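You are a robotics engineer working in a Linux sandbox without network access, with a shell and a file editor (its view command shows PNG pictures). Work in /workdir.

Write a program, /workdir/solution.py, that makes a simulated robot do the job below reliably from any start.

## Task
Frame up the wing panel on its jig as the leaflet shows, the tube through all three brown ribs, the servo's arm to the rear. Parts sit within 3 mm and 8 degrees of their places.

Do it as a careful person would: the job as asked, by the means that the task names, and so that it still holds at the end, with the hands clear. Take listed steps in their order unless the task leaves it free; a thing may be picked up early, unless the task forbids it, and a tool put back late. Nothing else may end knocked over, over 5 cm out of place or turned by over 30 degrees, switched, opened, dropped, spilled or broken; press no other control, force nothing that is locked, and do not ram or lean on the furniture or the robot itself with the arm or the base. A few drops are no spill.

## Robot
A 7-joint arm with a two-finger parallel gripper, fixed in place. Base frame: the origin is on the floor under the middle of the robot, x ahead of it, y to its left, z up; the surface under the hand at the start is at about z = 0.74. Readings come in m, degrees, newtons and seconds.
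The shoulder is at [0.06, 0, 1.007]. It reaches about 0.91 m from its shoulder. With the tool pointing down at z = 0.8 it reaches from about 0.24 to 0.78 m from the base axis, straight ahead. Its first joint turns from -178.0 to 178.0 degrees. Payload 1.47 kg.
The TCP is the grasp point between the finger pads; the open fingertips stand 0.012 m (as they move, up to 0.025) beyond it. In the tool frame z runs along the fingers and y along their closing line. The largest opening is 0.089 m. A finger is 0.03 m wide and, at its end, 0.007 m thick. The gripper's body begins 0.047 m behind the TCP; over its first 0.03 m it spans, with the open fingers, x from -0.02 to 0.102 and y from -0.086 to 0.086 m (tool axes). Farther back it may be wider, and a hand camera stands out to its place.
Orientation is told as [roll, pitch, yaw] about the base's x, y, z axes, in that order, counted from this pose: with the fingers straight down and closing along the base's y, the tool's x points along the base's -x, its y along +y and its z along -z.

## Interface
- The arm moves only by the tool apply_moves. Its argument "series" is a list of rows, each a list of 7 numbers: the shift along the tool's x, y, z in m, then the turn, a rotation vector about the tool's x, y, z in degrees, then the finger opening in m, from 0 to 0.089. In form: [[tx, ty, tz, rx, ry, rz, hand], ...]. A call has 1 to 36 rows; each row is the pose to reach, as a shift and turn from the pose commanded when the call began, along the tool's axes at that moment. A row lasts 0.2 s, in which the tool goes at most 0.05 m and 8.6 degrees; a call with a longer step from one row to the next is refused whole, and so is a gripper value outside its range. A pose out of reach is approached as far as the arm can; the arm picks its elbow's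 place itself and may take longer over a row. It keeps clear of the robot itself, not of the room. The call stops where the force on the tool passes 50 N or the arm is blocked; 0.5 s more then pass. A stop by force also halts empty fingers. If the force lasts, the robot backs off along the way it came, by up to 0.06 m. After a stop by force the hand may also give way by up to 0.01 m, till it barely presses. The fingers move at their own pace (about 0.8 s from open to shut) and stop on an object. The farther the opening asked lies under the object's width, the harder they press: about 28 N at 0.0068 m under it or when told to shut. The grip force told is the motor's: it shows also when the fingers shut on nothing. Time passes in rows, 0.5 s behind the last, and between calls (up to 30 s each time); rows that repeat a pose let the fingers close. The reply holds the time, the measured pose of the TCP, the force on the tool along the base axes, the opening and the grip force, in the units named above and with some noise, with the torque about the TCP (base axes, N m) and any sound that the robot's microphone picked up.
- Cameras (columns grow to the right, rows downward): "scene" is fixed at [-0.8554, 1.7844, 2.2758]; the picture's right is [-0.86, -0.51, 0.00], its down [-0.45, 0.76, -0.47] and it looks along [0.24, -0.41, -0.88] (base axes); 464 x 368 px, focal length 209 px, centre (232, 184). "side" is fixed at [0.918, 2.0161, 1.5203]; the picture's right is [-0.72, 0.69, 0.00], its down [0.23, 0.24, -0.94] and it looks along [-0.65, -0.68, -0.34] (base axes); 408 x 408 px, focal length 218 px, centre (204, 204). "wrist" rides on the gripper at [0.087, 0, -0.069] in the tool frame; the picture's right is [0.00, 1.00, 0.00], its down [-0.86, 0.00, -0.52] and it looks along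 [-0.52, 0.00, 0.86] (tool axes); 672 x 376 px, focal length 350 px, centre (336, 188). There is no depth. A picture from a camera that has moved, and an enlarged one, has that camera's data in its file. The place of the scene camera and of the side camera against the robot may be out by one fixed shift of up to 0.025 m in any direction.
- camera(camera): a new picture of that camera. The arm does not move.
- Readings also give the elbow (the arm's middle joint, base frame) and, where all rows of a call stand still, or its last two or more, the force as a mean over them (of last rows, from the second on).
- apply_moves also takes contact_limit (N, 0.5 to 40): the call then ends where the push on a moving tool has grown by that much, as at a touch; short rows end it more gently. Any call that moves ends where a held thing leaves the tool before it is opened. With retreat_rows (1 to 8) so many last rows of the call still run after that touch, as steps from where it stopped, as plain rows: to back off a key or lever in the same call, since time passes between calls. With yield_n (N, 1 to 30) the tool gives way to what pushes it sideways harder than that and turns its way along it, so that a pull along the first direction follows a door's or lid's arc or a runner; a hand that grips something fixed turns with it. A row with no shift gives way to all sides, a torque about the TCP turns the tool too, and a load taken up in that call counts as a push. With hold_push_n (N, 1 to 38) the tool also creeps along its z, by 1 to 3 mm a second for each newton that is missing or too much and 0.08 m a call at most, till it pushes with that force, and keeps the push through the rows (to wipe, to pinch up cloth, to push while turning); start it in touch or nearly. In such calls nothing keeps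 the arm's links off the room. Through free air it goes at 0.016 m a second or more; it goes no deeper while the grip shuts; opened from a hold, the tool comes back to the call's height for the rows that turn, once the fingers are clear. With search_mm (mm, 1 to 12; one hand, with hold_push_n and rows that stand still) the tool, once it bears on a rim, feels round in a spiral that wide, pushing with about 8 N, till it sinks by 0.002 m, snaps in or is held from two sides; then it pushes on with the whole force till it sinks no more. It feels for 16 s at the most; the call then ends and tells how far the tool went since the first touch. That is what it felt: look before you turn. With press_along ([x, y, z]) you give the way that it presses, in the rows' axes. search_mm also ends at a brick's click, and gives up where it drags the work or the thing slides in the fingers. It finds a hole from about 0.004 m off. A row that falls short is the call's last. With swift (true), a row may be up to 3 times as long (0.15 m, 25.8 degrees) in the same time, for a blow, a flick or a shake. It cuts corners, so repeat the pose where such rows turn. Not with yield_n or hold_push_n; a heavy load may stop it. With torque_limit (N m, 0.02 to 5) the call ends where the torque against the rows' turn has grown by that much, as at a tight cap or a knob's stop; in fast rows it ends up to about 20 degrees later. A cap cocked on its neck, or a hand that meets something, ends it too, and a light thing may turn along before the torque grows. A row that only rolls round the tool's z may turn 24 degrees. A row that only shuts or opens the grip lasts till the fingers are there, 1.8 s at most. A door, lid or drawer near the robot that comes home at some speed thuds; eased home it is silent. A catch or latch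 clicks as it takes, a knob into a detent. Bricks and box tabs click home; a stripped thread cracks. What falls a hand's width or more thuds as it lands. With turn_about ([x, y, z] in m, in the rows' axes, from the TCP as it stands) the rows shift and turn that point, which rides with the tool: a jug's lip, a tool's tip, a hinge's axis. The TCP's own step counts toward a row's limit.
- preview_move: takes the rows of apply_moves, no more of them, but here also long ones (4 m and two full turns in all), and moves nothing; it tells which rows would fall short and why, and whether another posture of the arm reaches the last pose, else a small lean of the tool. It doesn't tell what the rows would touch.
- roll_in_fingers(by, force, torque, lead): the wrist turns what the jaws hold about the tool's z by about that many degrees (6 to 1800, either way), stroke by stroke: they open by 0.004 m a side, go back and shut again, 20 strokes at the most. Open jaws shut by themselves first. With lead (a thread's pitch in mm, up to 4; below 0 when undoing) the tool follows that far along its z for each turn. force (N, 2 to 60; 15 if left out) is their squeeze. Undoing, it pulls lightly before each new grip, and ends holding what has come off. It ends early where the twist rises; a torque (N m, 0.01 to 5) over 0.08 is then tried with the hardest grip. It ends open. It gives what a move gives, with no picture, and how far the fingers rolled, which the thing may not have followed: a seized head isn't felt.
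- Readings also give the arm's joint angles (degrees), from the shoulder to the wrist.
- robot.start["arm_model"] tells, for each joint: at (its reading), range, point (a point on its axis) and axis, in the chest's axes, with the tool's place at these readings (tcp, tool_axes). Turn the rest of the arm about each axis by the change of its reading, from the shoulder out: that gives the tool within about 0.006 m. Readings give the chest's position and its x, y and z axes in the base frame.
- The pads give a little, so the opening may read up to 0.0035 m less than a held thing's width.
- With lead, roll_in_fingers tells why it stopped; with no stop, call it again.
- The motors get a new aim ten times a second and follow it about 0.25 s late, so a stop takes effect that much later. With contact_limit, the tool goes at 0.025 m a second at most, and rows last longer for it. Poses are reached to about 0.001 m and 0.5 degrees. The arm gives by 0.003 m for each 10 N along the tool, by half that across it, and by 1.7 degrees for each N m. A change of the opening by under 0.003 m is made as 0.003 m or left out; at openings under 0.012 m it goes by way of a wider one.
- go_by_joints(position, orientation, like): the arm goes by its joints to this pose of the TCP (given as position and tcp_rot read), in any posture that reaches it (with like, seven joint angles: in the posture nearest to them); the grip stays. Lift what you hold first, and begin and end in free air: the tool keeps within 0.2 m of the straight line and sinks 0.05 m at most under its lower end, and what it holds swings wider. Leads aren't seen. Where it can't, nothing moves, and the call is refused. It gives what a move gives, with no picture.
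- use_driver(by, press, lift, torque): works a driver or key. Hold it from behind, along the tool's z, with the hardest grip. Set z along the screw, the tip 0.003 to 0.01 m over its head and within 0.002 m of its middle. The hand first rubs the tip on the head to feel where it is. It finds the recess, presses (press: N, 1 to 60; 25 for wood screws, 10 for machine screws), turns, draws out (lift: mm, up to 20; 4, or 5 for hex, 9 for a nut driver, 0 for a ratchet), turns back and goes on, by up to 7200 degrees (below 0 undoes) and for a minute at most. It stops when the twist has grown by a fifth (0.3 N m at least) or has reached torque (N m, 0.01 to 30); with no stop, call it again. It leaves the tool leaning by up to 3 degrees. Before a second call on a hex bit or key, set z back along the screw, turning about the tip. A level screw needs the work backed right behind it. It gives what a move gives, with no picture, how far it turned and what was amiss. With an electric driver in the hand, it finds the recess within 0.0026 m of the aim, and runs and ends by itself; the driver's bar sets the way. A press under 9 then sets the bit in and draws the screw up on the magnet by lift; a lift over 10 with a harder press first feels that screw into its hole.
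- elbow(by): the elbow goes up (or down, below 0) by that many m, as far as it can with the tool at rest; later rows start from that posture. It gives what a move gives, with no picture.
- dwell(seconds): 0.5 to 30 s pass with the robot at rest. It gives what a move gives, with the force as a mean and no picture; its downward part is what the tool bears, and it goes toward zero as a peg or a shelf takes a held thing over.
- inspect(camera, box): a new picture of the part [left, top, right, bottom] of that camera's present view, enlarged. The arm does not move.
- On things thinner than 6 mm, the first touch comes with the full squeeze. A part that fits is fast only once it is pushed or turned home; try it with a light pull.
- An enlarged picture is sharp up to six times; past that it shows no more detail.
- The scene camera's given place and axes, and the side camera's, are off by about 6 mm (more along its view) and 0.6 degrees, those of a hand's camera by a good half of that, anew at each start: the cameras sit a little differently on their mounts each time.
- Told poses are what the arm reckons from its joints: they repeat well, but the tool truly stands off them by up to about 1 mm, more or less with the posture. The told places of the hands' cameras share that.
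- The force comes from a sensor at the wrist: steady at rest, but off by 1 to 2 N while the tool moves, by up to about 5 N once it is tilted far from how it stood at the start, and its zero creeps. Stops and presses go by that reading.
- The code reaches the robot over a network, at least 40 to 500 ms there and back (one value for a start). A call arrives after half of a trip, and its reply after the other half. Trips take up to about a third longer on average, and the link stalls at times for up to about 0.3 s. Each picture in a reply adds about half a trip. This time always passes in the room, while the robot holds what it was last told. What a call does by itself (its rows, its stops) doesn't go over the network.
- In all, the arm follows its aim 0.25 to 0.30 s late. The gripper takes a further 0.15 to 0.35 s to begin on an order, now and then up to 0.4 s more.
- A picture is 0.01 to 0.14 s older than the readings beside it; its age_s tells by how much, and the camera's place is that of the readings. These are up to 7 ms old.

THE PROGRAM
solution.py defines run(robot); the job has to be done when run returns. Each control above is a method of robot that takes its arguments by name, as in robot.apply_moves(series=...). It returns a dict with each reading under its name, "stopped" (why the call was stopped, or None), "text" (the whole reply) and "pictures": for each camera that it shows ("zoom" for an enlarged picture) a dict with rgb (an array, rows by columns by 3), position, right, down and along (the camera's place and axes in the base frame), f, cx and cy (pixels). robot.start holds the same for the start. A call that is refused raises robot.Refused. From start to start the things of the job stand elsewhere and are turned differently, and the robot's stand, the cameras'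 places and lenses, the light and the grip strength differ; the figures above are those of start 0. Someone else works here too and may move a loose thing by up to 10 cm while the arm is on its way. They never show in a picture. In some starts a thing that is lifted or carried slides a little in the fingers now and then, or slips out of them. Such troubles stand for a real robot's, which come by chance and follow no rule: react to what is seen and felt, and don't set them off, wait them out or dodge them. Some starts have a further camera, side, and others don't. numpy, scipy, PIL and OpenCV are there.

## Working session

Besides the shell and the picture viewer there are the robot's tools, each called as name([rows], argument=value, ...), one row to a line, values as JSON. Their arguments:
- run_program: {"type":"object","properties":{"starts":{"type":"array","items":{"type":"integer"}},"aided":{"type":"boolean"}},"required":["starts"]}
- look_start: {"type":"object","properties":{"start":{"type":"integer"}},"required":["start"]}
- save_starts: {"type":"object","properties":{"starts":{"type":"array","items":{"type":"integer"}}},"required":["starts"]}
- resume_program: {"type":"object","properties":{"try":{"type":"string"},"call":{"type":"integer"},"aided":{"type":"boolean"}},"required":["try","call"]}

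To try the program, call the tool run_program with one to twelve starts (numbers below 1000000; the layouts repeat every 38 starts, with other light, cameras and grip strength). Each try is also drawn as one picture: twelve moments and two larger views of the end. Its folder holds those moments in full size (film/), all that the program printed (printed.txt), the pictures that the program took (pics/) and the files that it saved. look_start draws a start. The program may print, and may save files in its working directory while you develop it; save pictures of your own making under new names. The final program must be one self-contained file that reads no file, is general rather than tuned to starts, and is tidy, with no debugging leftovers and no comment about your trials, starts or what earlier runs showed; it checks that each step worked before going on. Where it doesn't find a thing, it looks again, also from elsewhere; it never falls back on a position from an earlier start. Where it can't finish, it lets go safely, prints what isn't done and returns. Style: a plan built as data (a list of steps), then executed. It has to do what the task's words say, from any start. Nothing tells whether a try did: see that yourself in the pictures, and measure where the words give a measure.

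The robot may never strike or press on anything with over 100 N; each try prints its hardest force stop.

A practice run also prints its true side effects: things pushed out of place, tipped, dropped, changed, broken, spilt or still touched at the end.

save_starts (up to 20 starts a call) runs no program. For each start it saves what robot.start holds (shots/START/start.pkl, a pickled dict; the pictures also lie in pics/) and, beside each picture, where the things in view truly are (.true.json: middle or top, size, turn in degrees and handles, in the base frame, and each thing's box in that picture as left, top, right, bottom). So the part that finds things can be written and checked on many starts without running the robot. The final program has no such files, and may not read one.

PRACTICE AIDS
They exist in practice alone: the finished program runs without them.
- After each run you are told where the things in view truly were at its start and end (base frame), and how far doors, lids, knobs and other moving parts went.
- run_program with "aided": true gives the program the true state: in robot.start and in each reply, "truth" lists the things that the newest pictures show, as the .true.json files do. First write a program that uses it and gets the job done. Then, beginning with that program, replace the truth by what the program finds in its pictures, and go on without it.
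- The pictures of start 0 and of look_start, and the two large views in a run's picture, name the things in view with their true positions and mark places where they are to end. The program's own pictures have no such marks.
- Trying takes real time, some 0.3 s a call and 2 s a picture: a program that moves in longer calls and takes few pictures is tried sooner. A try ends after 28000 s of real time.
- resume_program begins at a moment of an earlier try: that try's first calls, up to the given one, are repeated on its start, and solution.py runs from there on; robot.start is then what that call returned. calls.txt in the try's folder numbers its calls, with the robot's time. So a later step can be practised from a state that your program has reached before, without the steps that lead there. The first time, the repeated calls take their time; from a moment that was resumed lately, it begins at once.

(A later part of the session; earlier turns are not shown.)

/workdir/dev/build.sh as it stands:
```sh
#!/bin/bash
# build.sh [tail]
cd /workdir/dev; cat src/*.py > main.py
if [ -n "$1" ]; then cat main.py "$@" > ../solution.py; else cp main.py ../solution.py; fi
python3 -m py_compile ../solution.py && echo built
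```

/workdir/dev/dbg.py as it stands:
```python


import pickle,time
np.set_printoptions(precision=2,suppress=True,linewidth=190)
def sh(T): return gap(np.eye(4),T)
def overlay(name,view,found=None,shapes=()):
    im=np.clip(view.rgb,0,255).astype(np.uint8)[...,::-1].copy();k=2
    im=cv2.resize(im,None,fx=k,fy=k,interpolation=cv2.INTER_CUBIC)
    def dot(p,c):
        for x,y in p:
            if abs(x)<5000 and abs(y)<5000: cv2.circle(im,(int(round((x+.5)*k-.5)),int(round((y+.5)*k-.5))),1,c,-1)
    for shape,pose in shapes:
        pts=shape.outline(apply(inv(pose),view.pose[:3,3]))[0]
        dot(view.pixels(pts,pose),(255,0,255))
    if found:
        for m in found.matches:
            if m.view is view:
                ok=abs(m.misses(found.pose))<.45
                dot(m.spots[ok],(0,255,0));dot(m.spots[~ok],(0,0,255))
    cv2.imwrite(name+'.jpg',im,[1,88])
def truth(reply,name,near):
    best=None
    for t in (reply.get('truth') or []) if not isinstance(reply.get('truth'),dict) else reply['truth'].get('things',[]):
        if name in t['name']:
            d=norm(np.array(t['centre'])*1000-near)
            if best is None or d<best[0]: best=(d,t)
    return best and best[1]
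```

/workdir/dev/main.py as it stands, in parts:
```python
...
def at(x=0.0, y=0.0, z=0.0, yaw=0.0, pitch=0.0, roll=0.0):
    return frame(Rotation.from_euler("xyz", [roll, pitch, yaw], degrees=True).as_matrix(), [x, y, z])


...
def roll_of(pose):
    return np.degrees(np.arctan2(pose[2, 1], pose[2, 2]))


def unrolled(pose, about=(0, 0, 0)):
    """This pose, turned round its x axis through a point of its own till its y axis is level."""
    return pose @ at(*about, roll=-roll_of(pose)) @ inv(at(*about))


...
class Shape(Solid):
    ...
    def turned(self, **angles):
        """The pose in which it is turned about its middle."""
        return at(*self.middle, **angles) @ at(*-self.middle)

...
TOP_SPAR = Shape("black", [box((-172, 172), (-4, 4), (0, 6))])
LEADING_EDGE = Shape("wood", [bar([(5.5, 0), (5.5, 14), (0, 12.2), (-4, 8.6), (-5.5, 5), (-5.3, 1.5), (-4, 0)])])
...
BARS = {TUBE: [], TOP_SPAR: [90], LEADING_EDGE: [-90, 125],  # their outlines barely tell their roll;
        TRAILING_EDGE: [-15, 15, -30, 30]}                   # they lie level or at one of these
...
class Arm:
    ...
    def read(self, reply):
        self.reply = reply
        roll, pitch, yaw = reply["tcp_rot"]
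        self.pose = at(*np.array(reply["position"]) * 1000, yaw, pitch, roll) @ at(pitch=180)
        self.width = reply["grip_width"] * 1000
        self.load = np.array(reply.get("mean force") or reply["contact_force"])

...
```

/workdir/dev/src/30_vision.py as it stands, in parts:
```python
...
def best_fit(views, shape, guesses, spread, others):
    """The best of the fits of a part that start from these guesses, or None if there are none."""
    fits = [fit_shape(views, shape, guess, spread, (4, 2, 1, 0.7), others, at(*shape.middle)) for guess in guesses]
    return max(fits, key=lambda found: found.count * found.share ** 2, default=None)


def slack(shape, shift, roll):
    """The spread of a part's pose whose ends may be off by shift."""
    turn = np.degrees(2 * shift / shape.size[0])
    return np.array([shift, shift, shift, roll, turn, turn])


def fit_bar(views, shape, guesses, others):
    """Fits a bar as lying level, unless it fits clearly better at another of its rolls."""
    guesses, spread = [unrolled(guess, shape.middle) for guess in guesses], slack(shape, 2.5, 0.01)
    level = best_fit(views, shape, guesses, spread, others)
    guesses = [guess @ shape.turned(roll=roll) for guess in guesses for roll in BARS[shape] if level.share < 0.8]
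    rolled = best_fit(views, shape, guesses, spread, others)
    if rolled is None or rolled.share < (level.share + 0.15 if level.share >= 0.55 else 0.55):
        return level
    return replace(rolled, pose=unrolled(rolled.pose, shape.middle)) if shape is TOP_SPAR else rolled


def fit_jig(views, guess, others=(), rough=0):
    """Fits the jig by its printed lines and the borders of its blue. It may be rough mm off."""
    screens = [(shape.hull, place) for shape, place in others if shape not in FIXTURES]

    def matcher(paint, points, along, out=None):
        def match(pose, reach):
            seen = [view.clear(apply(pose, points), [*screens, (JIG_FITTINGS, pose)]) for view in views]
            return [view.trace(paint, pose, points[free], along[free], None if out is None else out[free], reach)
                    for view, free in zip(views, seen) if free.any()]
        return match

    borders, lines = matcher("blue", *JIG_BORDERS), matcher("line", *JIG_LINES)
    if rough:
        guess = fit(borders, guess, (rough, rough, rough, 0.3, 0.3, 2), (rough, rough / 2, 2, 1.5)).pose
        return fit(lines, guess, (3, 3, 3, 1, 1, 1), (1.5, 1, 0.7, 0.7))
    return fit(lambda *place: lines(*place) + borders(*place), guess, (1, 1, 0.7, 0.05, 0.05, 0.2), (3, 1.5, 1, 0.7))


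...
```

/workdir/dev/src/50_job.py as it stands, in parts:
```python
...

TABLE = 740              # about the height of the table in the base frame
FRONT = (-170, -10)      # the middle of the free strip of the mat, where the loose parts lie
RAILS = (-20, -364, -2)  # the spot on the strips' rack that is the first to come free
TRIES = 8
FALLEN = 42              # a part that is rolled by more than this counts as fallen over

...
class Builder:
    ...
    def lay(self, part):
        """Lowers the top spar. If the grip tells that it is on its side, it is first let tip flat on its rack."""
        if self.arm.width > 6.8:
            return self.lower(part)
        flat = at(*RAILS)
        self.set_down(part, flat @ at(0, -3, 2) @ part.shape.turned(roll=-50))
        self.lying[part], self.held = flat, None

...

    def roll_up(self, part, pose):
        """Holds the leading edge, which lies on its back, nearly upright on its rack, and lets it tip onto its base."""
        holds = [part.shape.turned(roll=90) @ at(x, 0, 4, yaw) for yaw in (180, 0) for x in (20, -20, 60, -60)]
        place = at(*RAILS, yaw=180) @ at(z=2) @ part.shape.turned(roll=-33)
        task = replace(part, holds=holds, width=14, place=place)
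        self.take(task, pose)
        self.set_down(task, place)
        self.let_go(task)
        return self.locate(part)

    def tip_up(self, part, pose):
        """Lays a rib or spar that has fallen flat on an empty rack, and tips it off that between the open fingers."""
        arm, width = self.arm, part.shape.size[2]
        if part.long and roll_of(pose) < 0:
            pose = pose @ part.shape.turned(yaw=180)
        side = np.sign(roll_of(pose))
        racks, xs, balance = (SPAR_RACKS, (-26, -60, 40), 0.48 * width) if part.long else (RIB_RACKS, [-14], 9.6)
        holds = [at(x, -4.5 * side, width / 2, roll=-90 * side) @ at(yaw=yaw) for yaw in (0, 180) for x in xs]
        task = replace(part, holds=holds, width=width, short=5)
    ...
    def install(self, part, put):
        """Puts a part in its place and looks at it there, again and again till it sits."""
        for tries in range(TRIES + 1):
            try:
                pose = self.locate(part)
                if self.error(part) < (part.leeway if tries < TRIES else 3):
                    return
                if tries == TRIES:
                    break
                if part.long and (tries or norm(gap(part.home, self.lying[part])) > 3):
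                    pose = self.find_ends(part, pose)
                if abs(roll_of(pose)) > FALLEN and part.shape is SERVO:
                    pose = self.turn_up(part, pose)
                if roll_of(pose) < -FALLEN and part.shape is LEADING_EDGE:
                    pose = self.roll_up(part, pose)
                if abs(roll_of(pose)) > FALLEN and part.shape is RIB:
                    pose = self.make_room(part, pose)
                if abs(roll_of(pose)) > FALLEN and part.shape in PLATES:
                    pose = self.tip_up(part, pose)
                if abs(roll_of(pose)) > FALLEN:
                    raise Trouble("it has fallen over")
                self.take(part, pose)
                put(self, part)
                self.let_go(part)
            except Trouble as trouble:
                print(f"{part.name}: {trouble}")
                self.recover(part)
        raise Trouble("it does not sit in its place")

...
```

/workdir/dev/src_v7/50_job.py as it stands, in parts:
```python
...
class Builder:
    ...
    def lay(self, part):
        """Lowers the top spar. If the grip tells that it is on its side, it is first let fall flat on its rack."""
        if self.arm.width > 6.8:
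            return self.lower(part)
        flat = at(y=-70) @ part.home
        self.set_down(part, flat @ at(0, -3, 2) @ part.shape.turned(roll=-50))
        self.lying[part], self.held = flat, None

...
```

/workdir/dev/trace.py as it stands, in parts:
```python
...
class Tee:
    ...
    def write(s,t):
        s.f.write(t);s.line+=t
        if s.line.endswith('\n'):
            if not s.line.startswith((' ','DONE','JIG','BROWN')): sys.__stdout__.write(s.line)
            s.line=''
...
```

View /tmp/te.png

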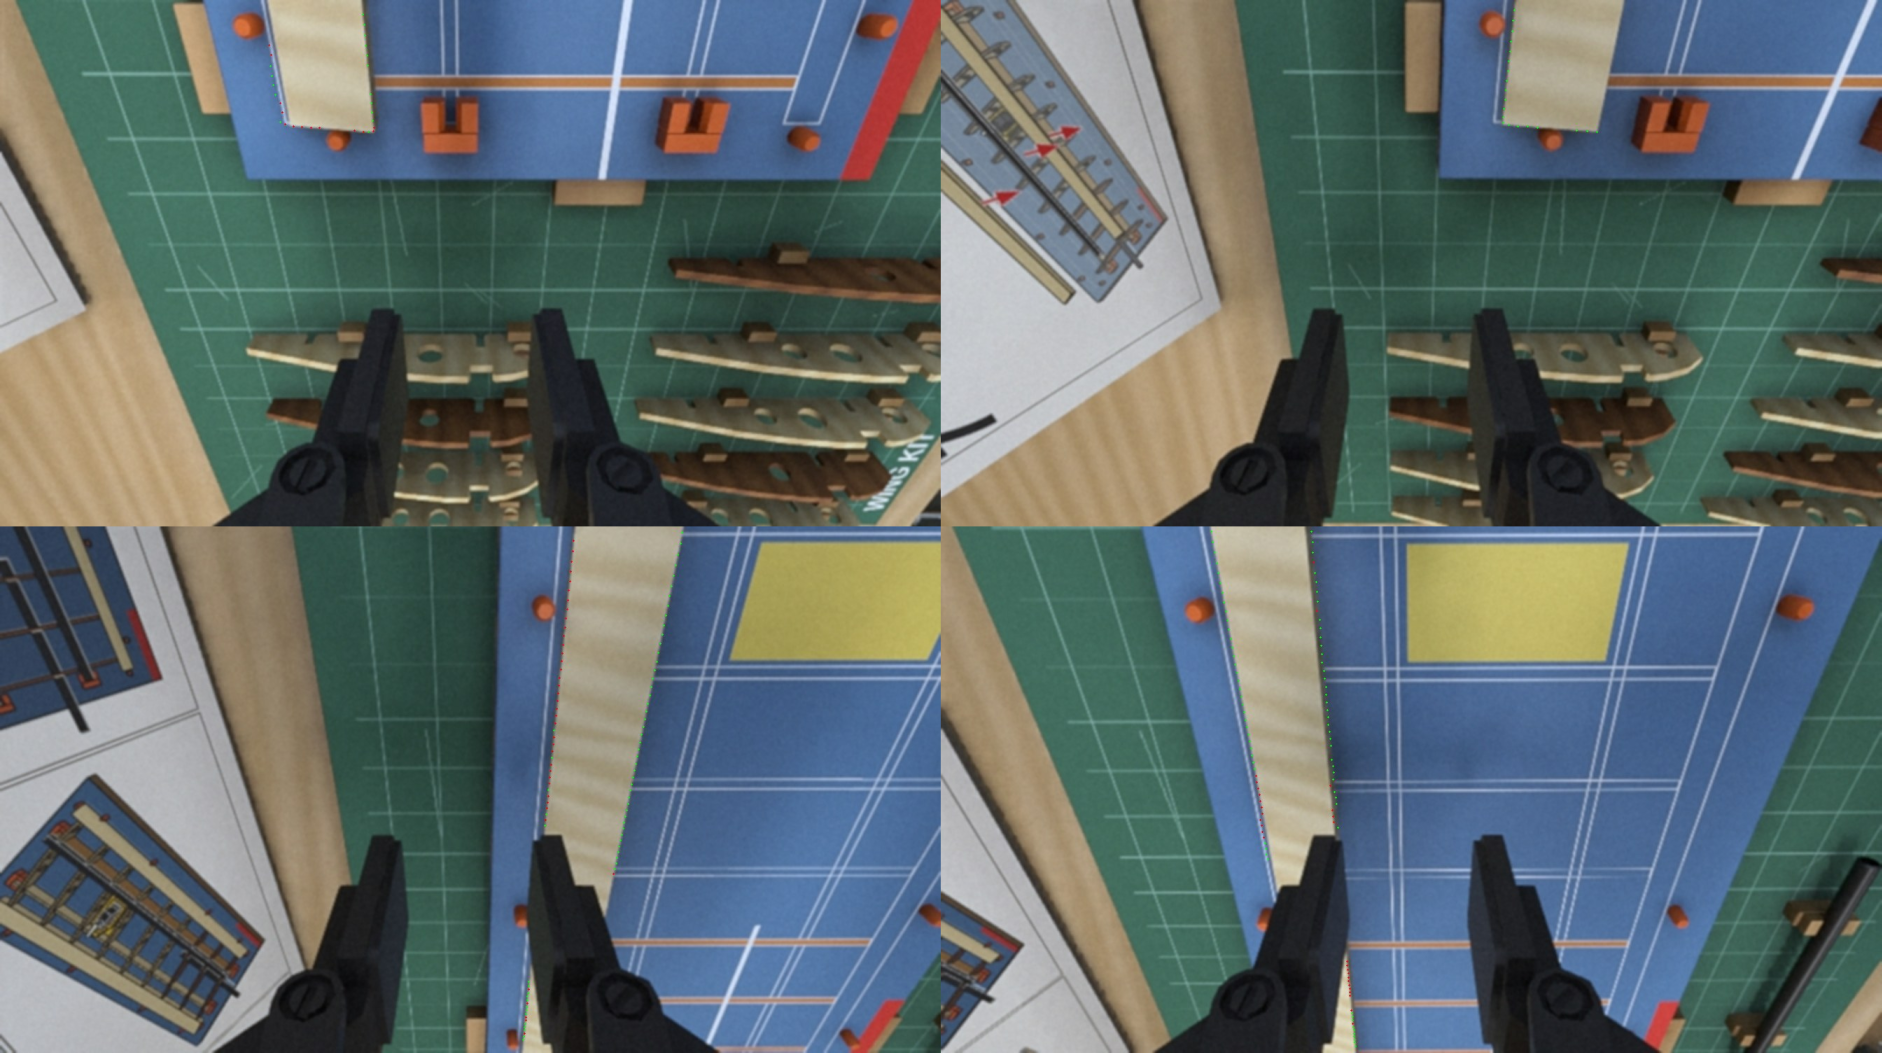

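```bash
cd /workdir/dev; python3 - <<'E'
p='src/50_job.py';s=open(p).read()
def rep(a,b):
    global s
    assert s.count(a)==1,a
    s=s.replace(a,b)
a=s.index('    def roll_up(self');b=s.index('    def tip_up(self')
s=s[:a]+s[b:]
rep('''                if roll_of(pose) < -FALLEN and part.shape is LEADING_EDGE:
                    pose = self.roll_up(part, pose)
''','')
rep('''TABLE = 740              # about the height of the table in the base frame
FRONT = (-170, -10)      # the middle of the free strip of the mat, where the loose parts lie
RAILS = (-20, -364, -2)  # the spot on the strips' rack that is the first to come free
TRIES = 8
FALLEN = 42              # a part''','''TABLE = 740          # about the height of the table in the base frame
FRONT = (-170, -10)  # the middle of the free strip of the mat, where the loose parts lie
TRIES = 8
FALLEN = 42          # a part''')
rep('flat = at(*RAILS)','flat = at(y=-70) @ part.home')
open(p,'w').write(s)
p='src/30_vision.py';s=open(p).read()
a=s.index('def fit_bar(');b=s.index('def fit_jig(')
s=s[:a]+'''def fit_bar(views, shape, guesses, others):
    """Fits a bar as lying level, or else at one of its other rolls."""
    guesses, spread = [unrolled(guess, shape.middle) for guess in guesses], slack(shape, 2.5, 0.01)
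    found = best_fit(views, shape, guesses, spread, others)
    if found.share < 0.55 and BARS[shape]:
        guesses = [guess @ shape.turned(roll=roll) for guess in guesses for roll in BARS[shape]]
        found = best_fit(views, shape, guesses, spread, others)
    return replace(found, pose=unrolled(found.pose, shape.middle)) if shape is TOP_SPAR else found


'''+s[b:]
open(p,'w').write(s)
E
diff src_v7/50_job.py src/50_job.py; grep -h "AT trailing edge" -B1 ../runs/04[013]_start*/log.txt | grep "fit\[" | awk '{print $3}' | sort | tr '\n' ' '; awk '/TRUE trailing/{f=1} f' ../runs/045_start2/log.txt | grep -v "fit\[fit_bar\]" | cut -c1-150 | head -60
```

```text
5c5
< TABLE = 740         # about the height of the table in the base frame
---
> TABLE = 740          # about the height of the table in the base frame
7,8c7,8
< TRIES = 6
< FALLEN = 42         # a part that is rolled by more than this counts as fallen over
---
> TRIES = 8
> FALLEN = 42          # a part that is rolled by more than this counts as fallen over
25a26
>     play: float = 1.5    # how far the grip may differ from its width
198,202c199,202
<         spread = slack(shape, 2.5, 0.01 if shape in BARS else 4)
<         found = best_fit(views, shape, guesses, spread, others)
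<         if shape is TOP_SPAR and found.share < 0.55:
<             found = best_fit(views, shape, [guess @ shape.turned(roll=90) for guess in guesses], spread, others)
<             found.pose = unrolled(found.pose, shape.middle)
---
>         if shape in BARS:
>             found = fit_bar(views, shape, guesses, others)
>         else:
>             found = best_fit(views, shape, guesses, slack(shape, 2.5, 4), others)
222,227c222
<                 guesses = [unrolled(best.pose, shape.middle) if shape in BARS else best.pose]
<                 if part.loose:
<                     guesses.append(best.pose @ shape.turned(yaw=180))
<                 if shape in (LEADING_EDGE, TRAILING_EDGE) and abs(roll_of(best.pose)) > 20:
<                     guesses.append(best.pose)
<                 pose = self.measure(part, *guesses)
---
>                 pose = self.measure(part, *[best.pose @ shape.turned(yaw=yaw) for yaw in (0, 180)[:1 + part.loose]])
263c258
<     def clashes(self, part, tool, opening):
---
>     def clashes(self, part, tool, opening, sides=(-1, 1)):
267c262
<                   for x, side, up in product(np.linspace(-half, half, 15), (-1, 1), range(0, 30, 5))
---
>                   for x, side, up in product(np.linspace(-half, half, 15), sides, range(0, 30, 5))
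280a276,280
>     def lean(self, part, pose, hold):
>         """How far the hand has to lean towards the robot to reach this hold."""
>         leans = (lean for lean in range(30) if self.arm.reaches(at(z=60) @ self.hand(part, pose, hold, lean)[0]))
>         return next(leans, 0)
> 
285,286c285
<             leans = (lean for lean in range(30) if self.arm.reaches(at(z=60) @ self.hand(part, pose, hold, lean)[0]))
<             lean = next(leans, 0)
---
>             lean = self.lean(part, pose, hold)
292a292,304
>     def drag(self, part, pose, hold, side):
>         """Presses the fingertips on a flat strip by this hold, and draws it to that side to make room for them."""
>         arm, hold = self.arm, hold @ at(y=side * (16 - part.width / 2))
>         tool, _ = self.hand(part, pose, hold, self.lean(part, pose, hold))
>         tool = min(tool @ at(yaw=90), tool @ at(yaw=-90), key=lambda turned: abs(arm.wrist_turn(turned)))
>         arm.opening = 12.0
>         self.cruise(tool @ at(z=-25))
>         arm.tare()
>         arm.move(tool, pace=3, contact_limit=2)
>         shift = at(*(pose @ hold)[:3, 1] * side * 14)
>         arm.move(shift @ arm.pose, pace=1.5, hold_push_n=3)
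>         self.lying[part] = inv(self.jig) @ shift @ pose
> 
309a322,324
>             if part.long and part.width > min(shape.size[1:]) and self.error(part) > 20:
>                 away = max((-1, 1), key=lambda side: self.clashes(part, tool, arm.opening, [side]))
>                 self.drag(part, pose, hold, away)
313c328
<         if abs(arm.width - part.width) > (2.8 if shape is TOP_SPAR else 1.5):
---
>         if abs(arm.width - part.width) > part.play:
407c422
<         """Lowers the top spar. If the grip tells that it is on its side, it is first let fall flat on its rack."""
---
>         """Lowers the top spar. If the grip tells that it is on its side, it is first let tip flat on its rack."""
594,595c609,611
<         strip("trailing edge", TRAILING_EDGE, at(-20, -374, -2), at(71.3, 0, 0, -90), (-2.2, 0.2), 26, 11, seated=3.3),
<         strip("leading edge", LEADING_EDGE, at(-20, -328, -2), at(-71.9, 0, 0, -90), (1, 3), 11, 16),
---
>         strip("trailing edge", TRAILING_EDGE, at(-20, -374, -2), at(71.3, 0, 0, -90), [-3.2], 26, 11,
>               seated=4.3, short=4.5),
>         strip("leading edge", LEADING_EDGE, at(-20, -328, -2), at(-71.9, 0, 0, -90), (1, 3, 6), 11, 16),
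597c613
<               put=Builder.lay, strokes=[(0, 2), (0, 4)], leeway=1.8),
---
>               put=Builder.lay, strokes=[(0, 2), (0, 4)], play=2.8, leeway=1.8),
0.56 0.68 0.70 0.70 0.72 0.73 0.74 0.76 0.78 0.78 0.78 0.79 0.80 0.81 0.82 0.82 0.82 0.82 0.82 0.83 0.83 0.83 0.84 0.84 0.84 0.85 0.85 0.85 0.85 0.88 0.88 0.88 0.88 0.88 0.89 0.89 0.89 0.91 0.91 0.92 0.92 0.92 0.92 0.92 0.92 0.93 0.93 0.93 0.93 0.93 0.94 0.95 0.96 0.96 0.96 0.96 0.97 0.97 0.98 0.98 0.98 0.98 0.99 0.99 0.99 0.99 0.99 0.99 1.00 1.00 1.00 1.00 1.00 1.00 1.00 1.00 1.00 1.00 1.00 1.00 TRUE trailing edge [ -21.29 -348.2     2.75] 0.0 0
   AT trailing edge t 96 err 357.9 [ -20.85 -345.83   -0.09   -0.21   -0.25    0.25] 
   GRASP [60.   0.  -3.2] yaw 0 (22, 37)
   fit[take] n29 0.98 56 [-0.   -0.49  0.    0.   -0.   -0.21] T-m [-0.7 -2.6 -1.5] yaw 0.0 tilt 0
    tips c [  35.35 -346.32   18.88] F [-0.3  0.2  0.5] w 36.8 stopped in row 5: the force on the tool changed by as much a
    tips c [  35.77 -347.87   12.83] F [ 0.  -0.1  0.3] w 11.5 stopped in row 8: the force on the tool changed by as much a
    tips c [  37.42 -360.78   12.09] F [-0.1  1.4  2.6] w 11.5 
trailing edge: the fingers met something on the way down
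   AT trailing edge t 142 err 368.4 [ -20.   -356.94   -1.1    -0.2     0.07    0.16] 
   GRASP [62.   0.  -3.2] yaw 0 (25, 31)
   fit[take] n42 0.97 115 [-0.    0.03  0.01  0.01 -0.02 -0.17] T-m [-0.1 -2.3 -0.6] yaw 0.0 tilt 0
    tips c [  39.81 -355.49    7.46] F [0.1 0.  0. ] w 30.8 
    tips c [  43.39 -357.13    4.31] F [-0.3 -1.   2.2] w 30.4 
   fit[sight] n43 0.93 57 [-0.    0.36  0.    0.   -0.    0.51] T-m [-0.1 -3.1  0.4] yaw -89.0 tilt 0
   jig[sight] 1.00 306 [ 0.19 -0.03 -0.12  0.01 -0.02  0.03]
    part c [71.19 -0.14 12.85] F [-0.11  0.16  0.04] w 26.0 
    part c [72.25 -0.26 12.2 ] F [-0.02  0.11  0.08] w 26.0 
    part   [72.15 -0.17 10.3 ] F [-0.07  0.01 -0.02] w 26.0 
    part   [71.45  0.43  8.19] F [ 0.    0.   -0.03] w 26.0 
    part   [72.36 -0.28  6.4 ] F [-0.07  0.01  0.02] w 26.0 
    part   [71.55  0.06  5.29] F [-0.73 -0.41  1.87] w 25.5 
    part   [71.56  0.06  5.29] F [-2.76 -0.2   5.44] w 25.5 
    part   [71.66  0.16  5.19] F [-3.87  0.02  6.87] w 25.5 
    part   [71.66  0.11  5.  ] F [-2.81 -0.74  7.26] w 25.5 
    part   [70.96  0.46  4.99] F [ 0.78 -0.6   2.92] w 25.5 
    part   [70.76  0.46  4.88] F [0.2  0.45 2.67] w 25.5 
    part   [69.76  0.02  5.69] F [-0.09  0.4   0.35] w 25.5 
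   SINK 4.9
    part   [70.26  0.26  4.98] F [-2.24  1.74  2.26] w 25.5 
    part   [70.17  0.21  5.08] F [-2.94  2.8   3.36] w 25.5 
    part   [70.49 -0.68  4.9 ] F [-3.37  3.78  4.76] w 25.5 
    part   [70.49 -0.68  4.9 ] F [-2.4   4.17  4.27] w 25.5 
    part   [70.4  -0.73  4.99] F [-1.58  4.74  3.92] w 25.5 
    part   [70.31 -0.93  4.99] F [-1.3   5.4   4.69] w 25.5 
    part   [70.12 -0.98  5.08] F [-0.37  6.07  4.86] w 25.5 
    part   [69.53 -1.48  5.08] F [0.69 6.52 4.6 ] w 25.5 
    part   [69.52 -1.48  5.08] F [-0.09  6.1   4.79] w 25.5 
    part   [69.62 -1.53  4.99] F [1.23 4.45 4.24] w 25.5 
    part   [68.91 -1.53  4.31] F [0.57 3.28 3.9 ] w 26.0 
    part   [69.   -1.43  4.31] F [-1.64  2.72  5.01] w 26.0 
    part   [69.19 -1.38  4.22] F [-2.79  2.28  5.4 ] w 26.0 
    part   [69.08 -1.33  4.02] F [-1.6   0.75  4.84] w 26.0 
    part   [69.27 -1.38  3.93] F [-2.32  0.11  5.07] w 26.0 
    part   [69.35 -1.28  3.93] F [-3.24 -0.45  5.35] w 26.0 
    part   [68.66 -0.73  3.24] F [-2.91 -1.54  4.32] w 26.0 
   RUB drops
    part   [68.66 -0.73  3.14] F [-4.32 -1.23  5.89] w 26.0 
    part   [68.36 -0.69  2.83] F [-2.34 -1.32  5.83] w 25.5 
    part   [68.56 -0.69  2.53] F [-2.93 -1.2   7.26] w 25.5 
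    part   [67.24 -0.5   1.33] F [ 1.31 -1.86  1.63] w 25.5 
    part   [67.24 -0.5   1.33] F [ 1.3  -2.08  1.63] w 25.5 
    part   [66.96 -0.54  1.52] F [ 0.34 -1.1   0.87] w 25.5 
   SINK 2.8
   AT trailing edge t 238 err 5.7 [ 65.33  -0.55   3.23 -15.     0.19 -90.51] [  0.55  -5.97   3.23 -15.     0.25  -0.49]
   GRASP [-20.    0.   -3.2] yaw 0 (0, 37)
   fit[take] n56 1.00 138 [-0.   -0.11 -0.01 -0.    0.   -0.16] T-m [ 0.3 -2.8 -1. ] yaw -91.0 tilt 0
    tips c [66.06 19.61  4.18] F [-0.1  0.2 -0.2] w 36.8 
    tips c [66.47 19.54  0.18] F [-1.9  0.4  3.9] w 36.8 
   fit[sight] n57 0.97 69 [-0.    0.9  -0.   -0.    0.   -0.18] T-m [ 0.3 -3.9 -1.4] yaw -90.0 tilt 0
   jig[sight] 0.99 281 [ 0.88 -0.36  0.25  0.01 -0.07  0.  ]
```

```bash
cd /workdir/dev; awk 'length>120' src/*.py; rm -rf src_v8; cp -r src src_v8; ./build.sh dbg.py trace.py; python3 -m pyflakes main.py 2>/dev/null
```

```text
built
```

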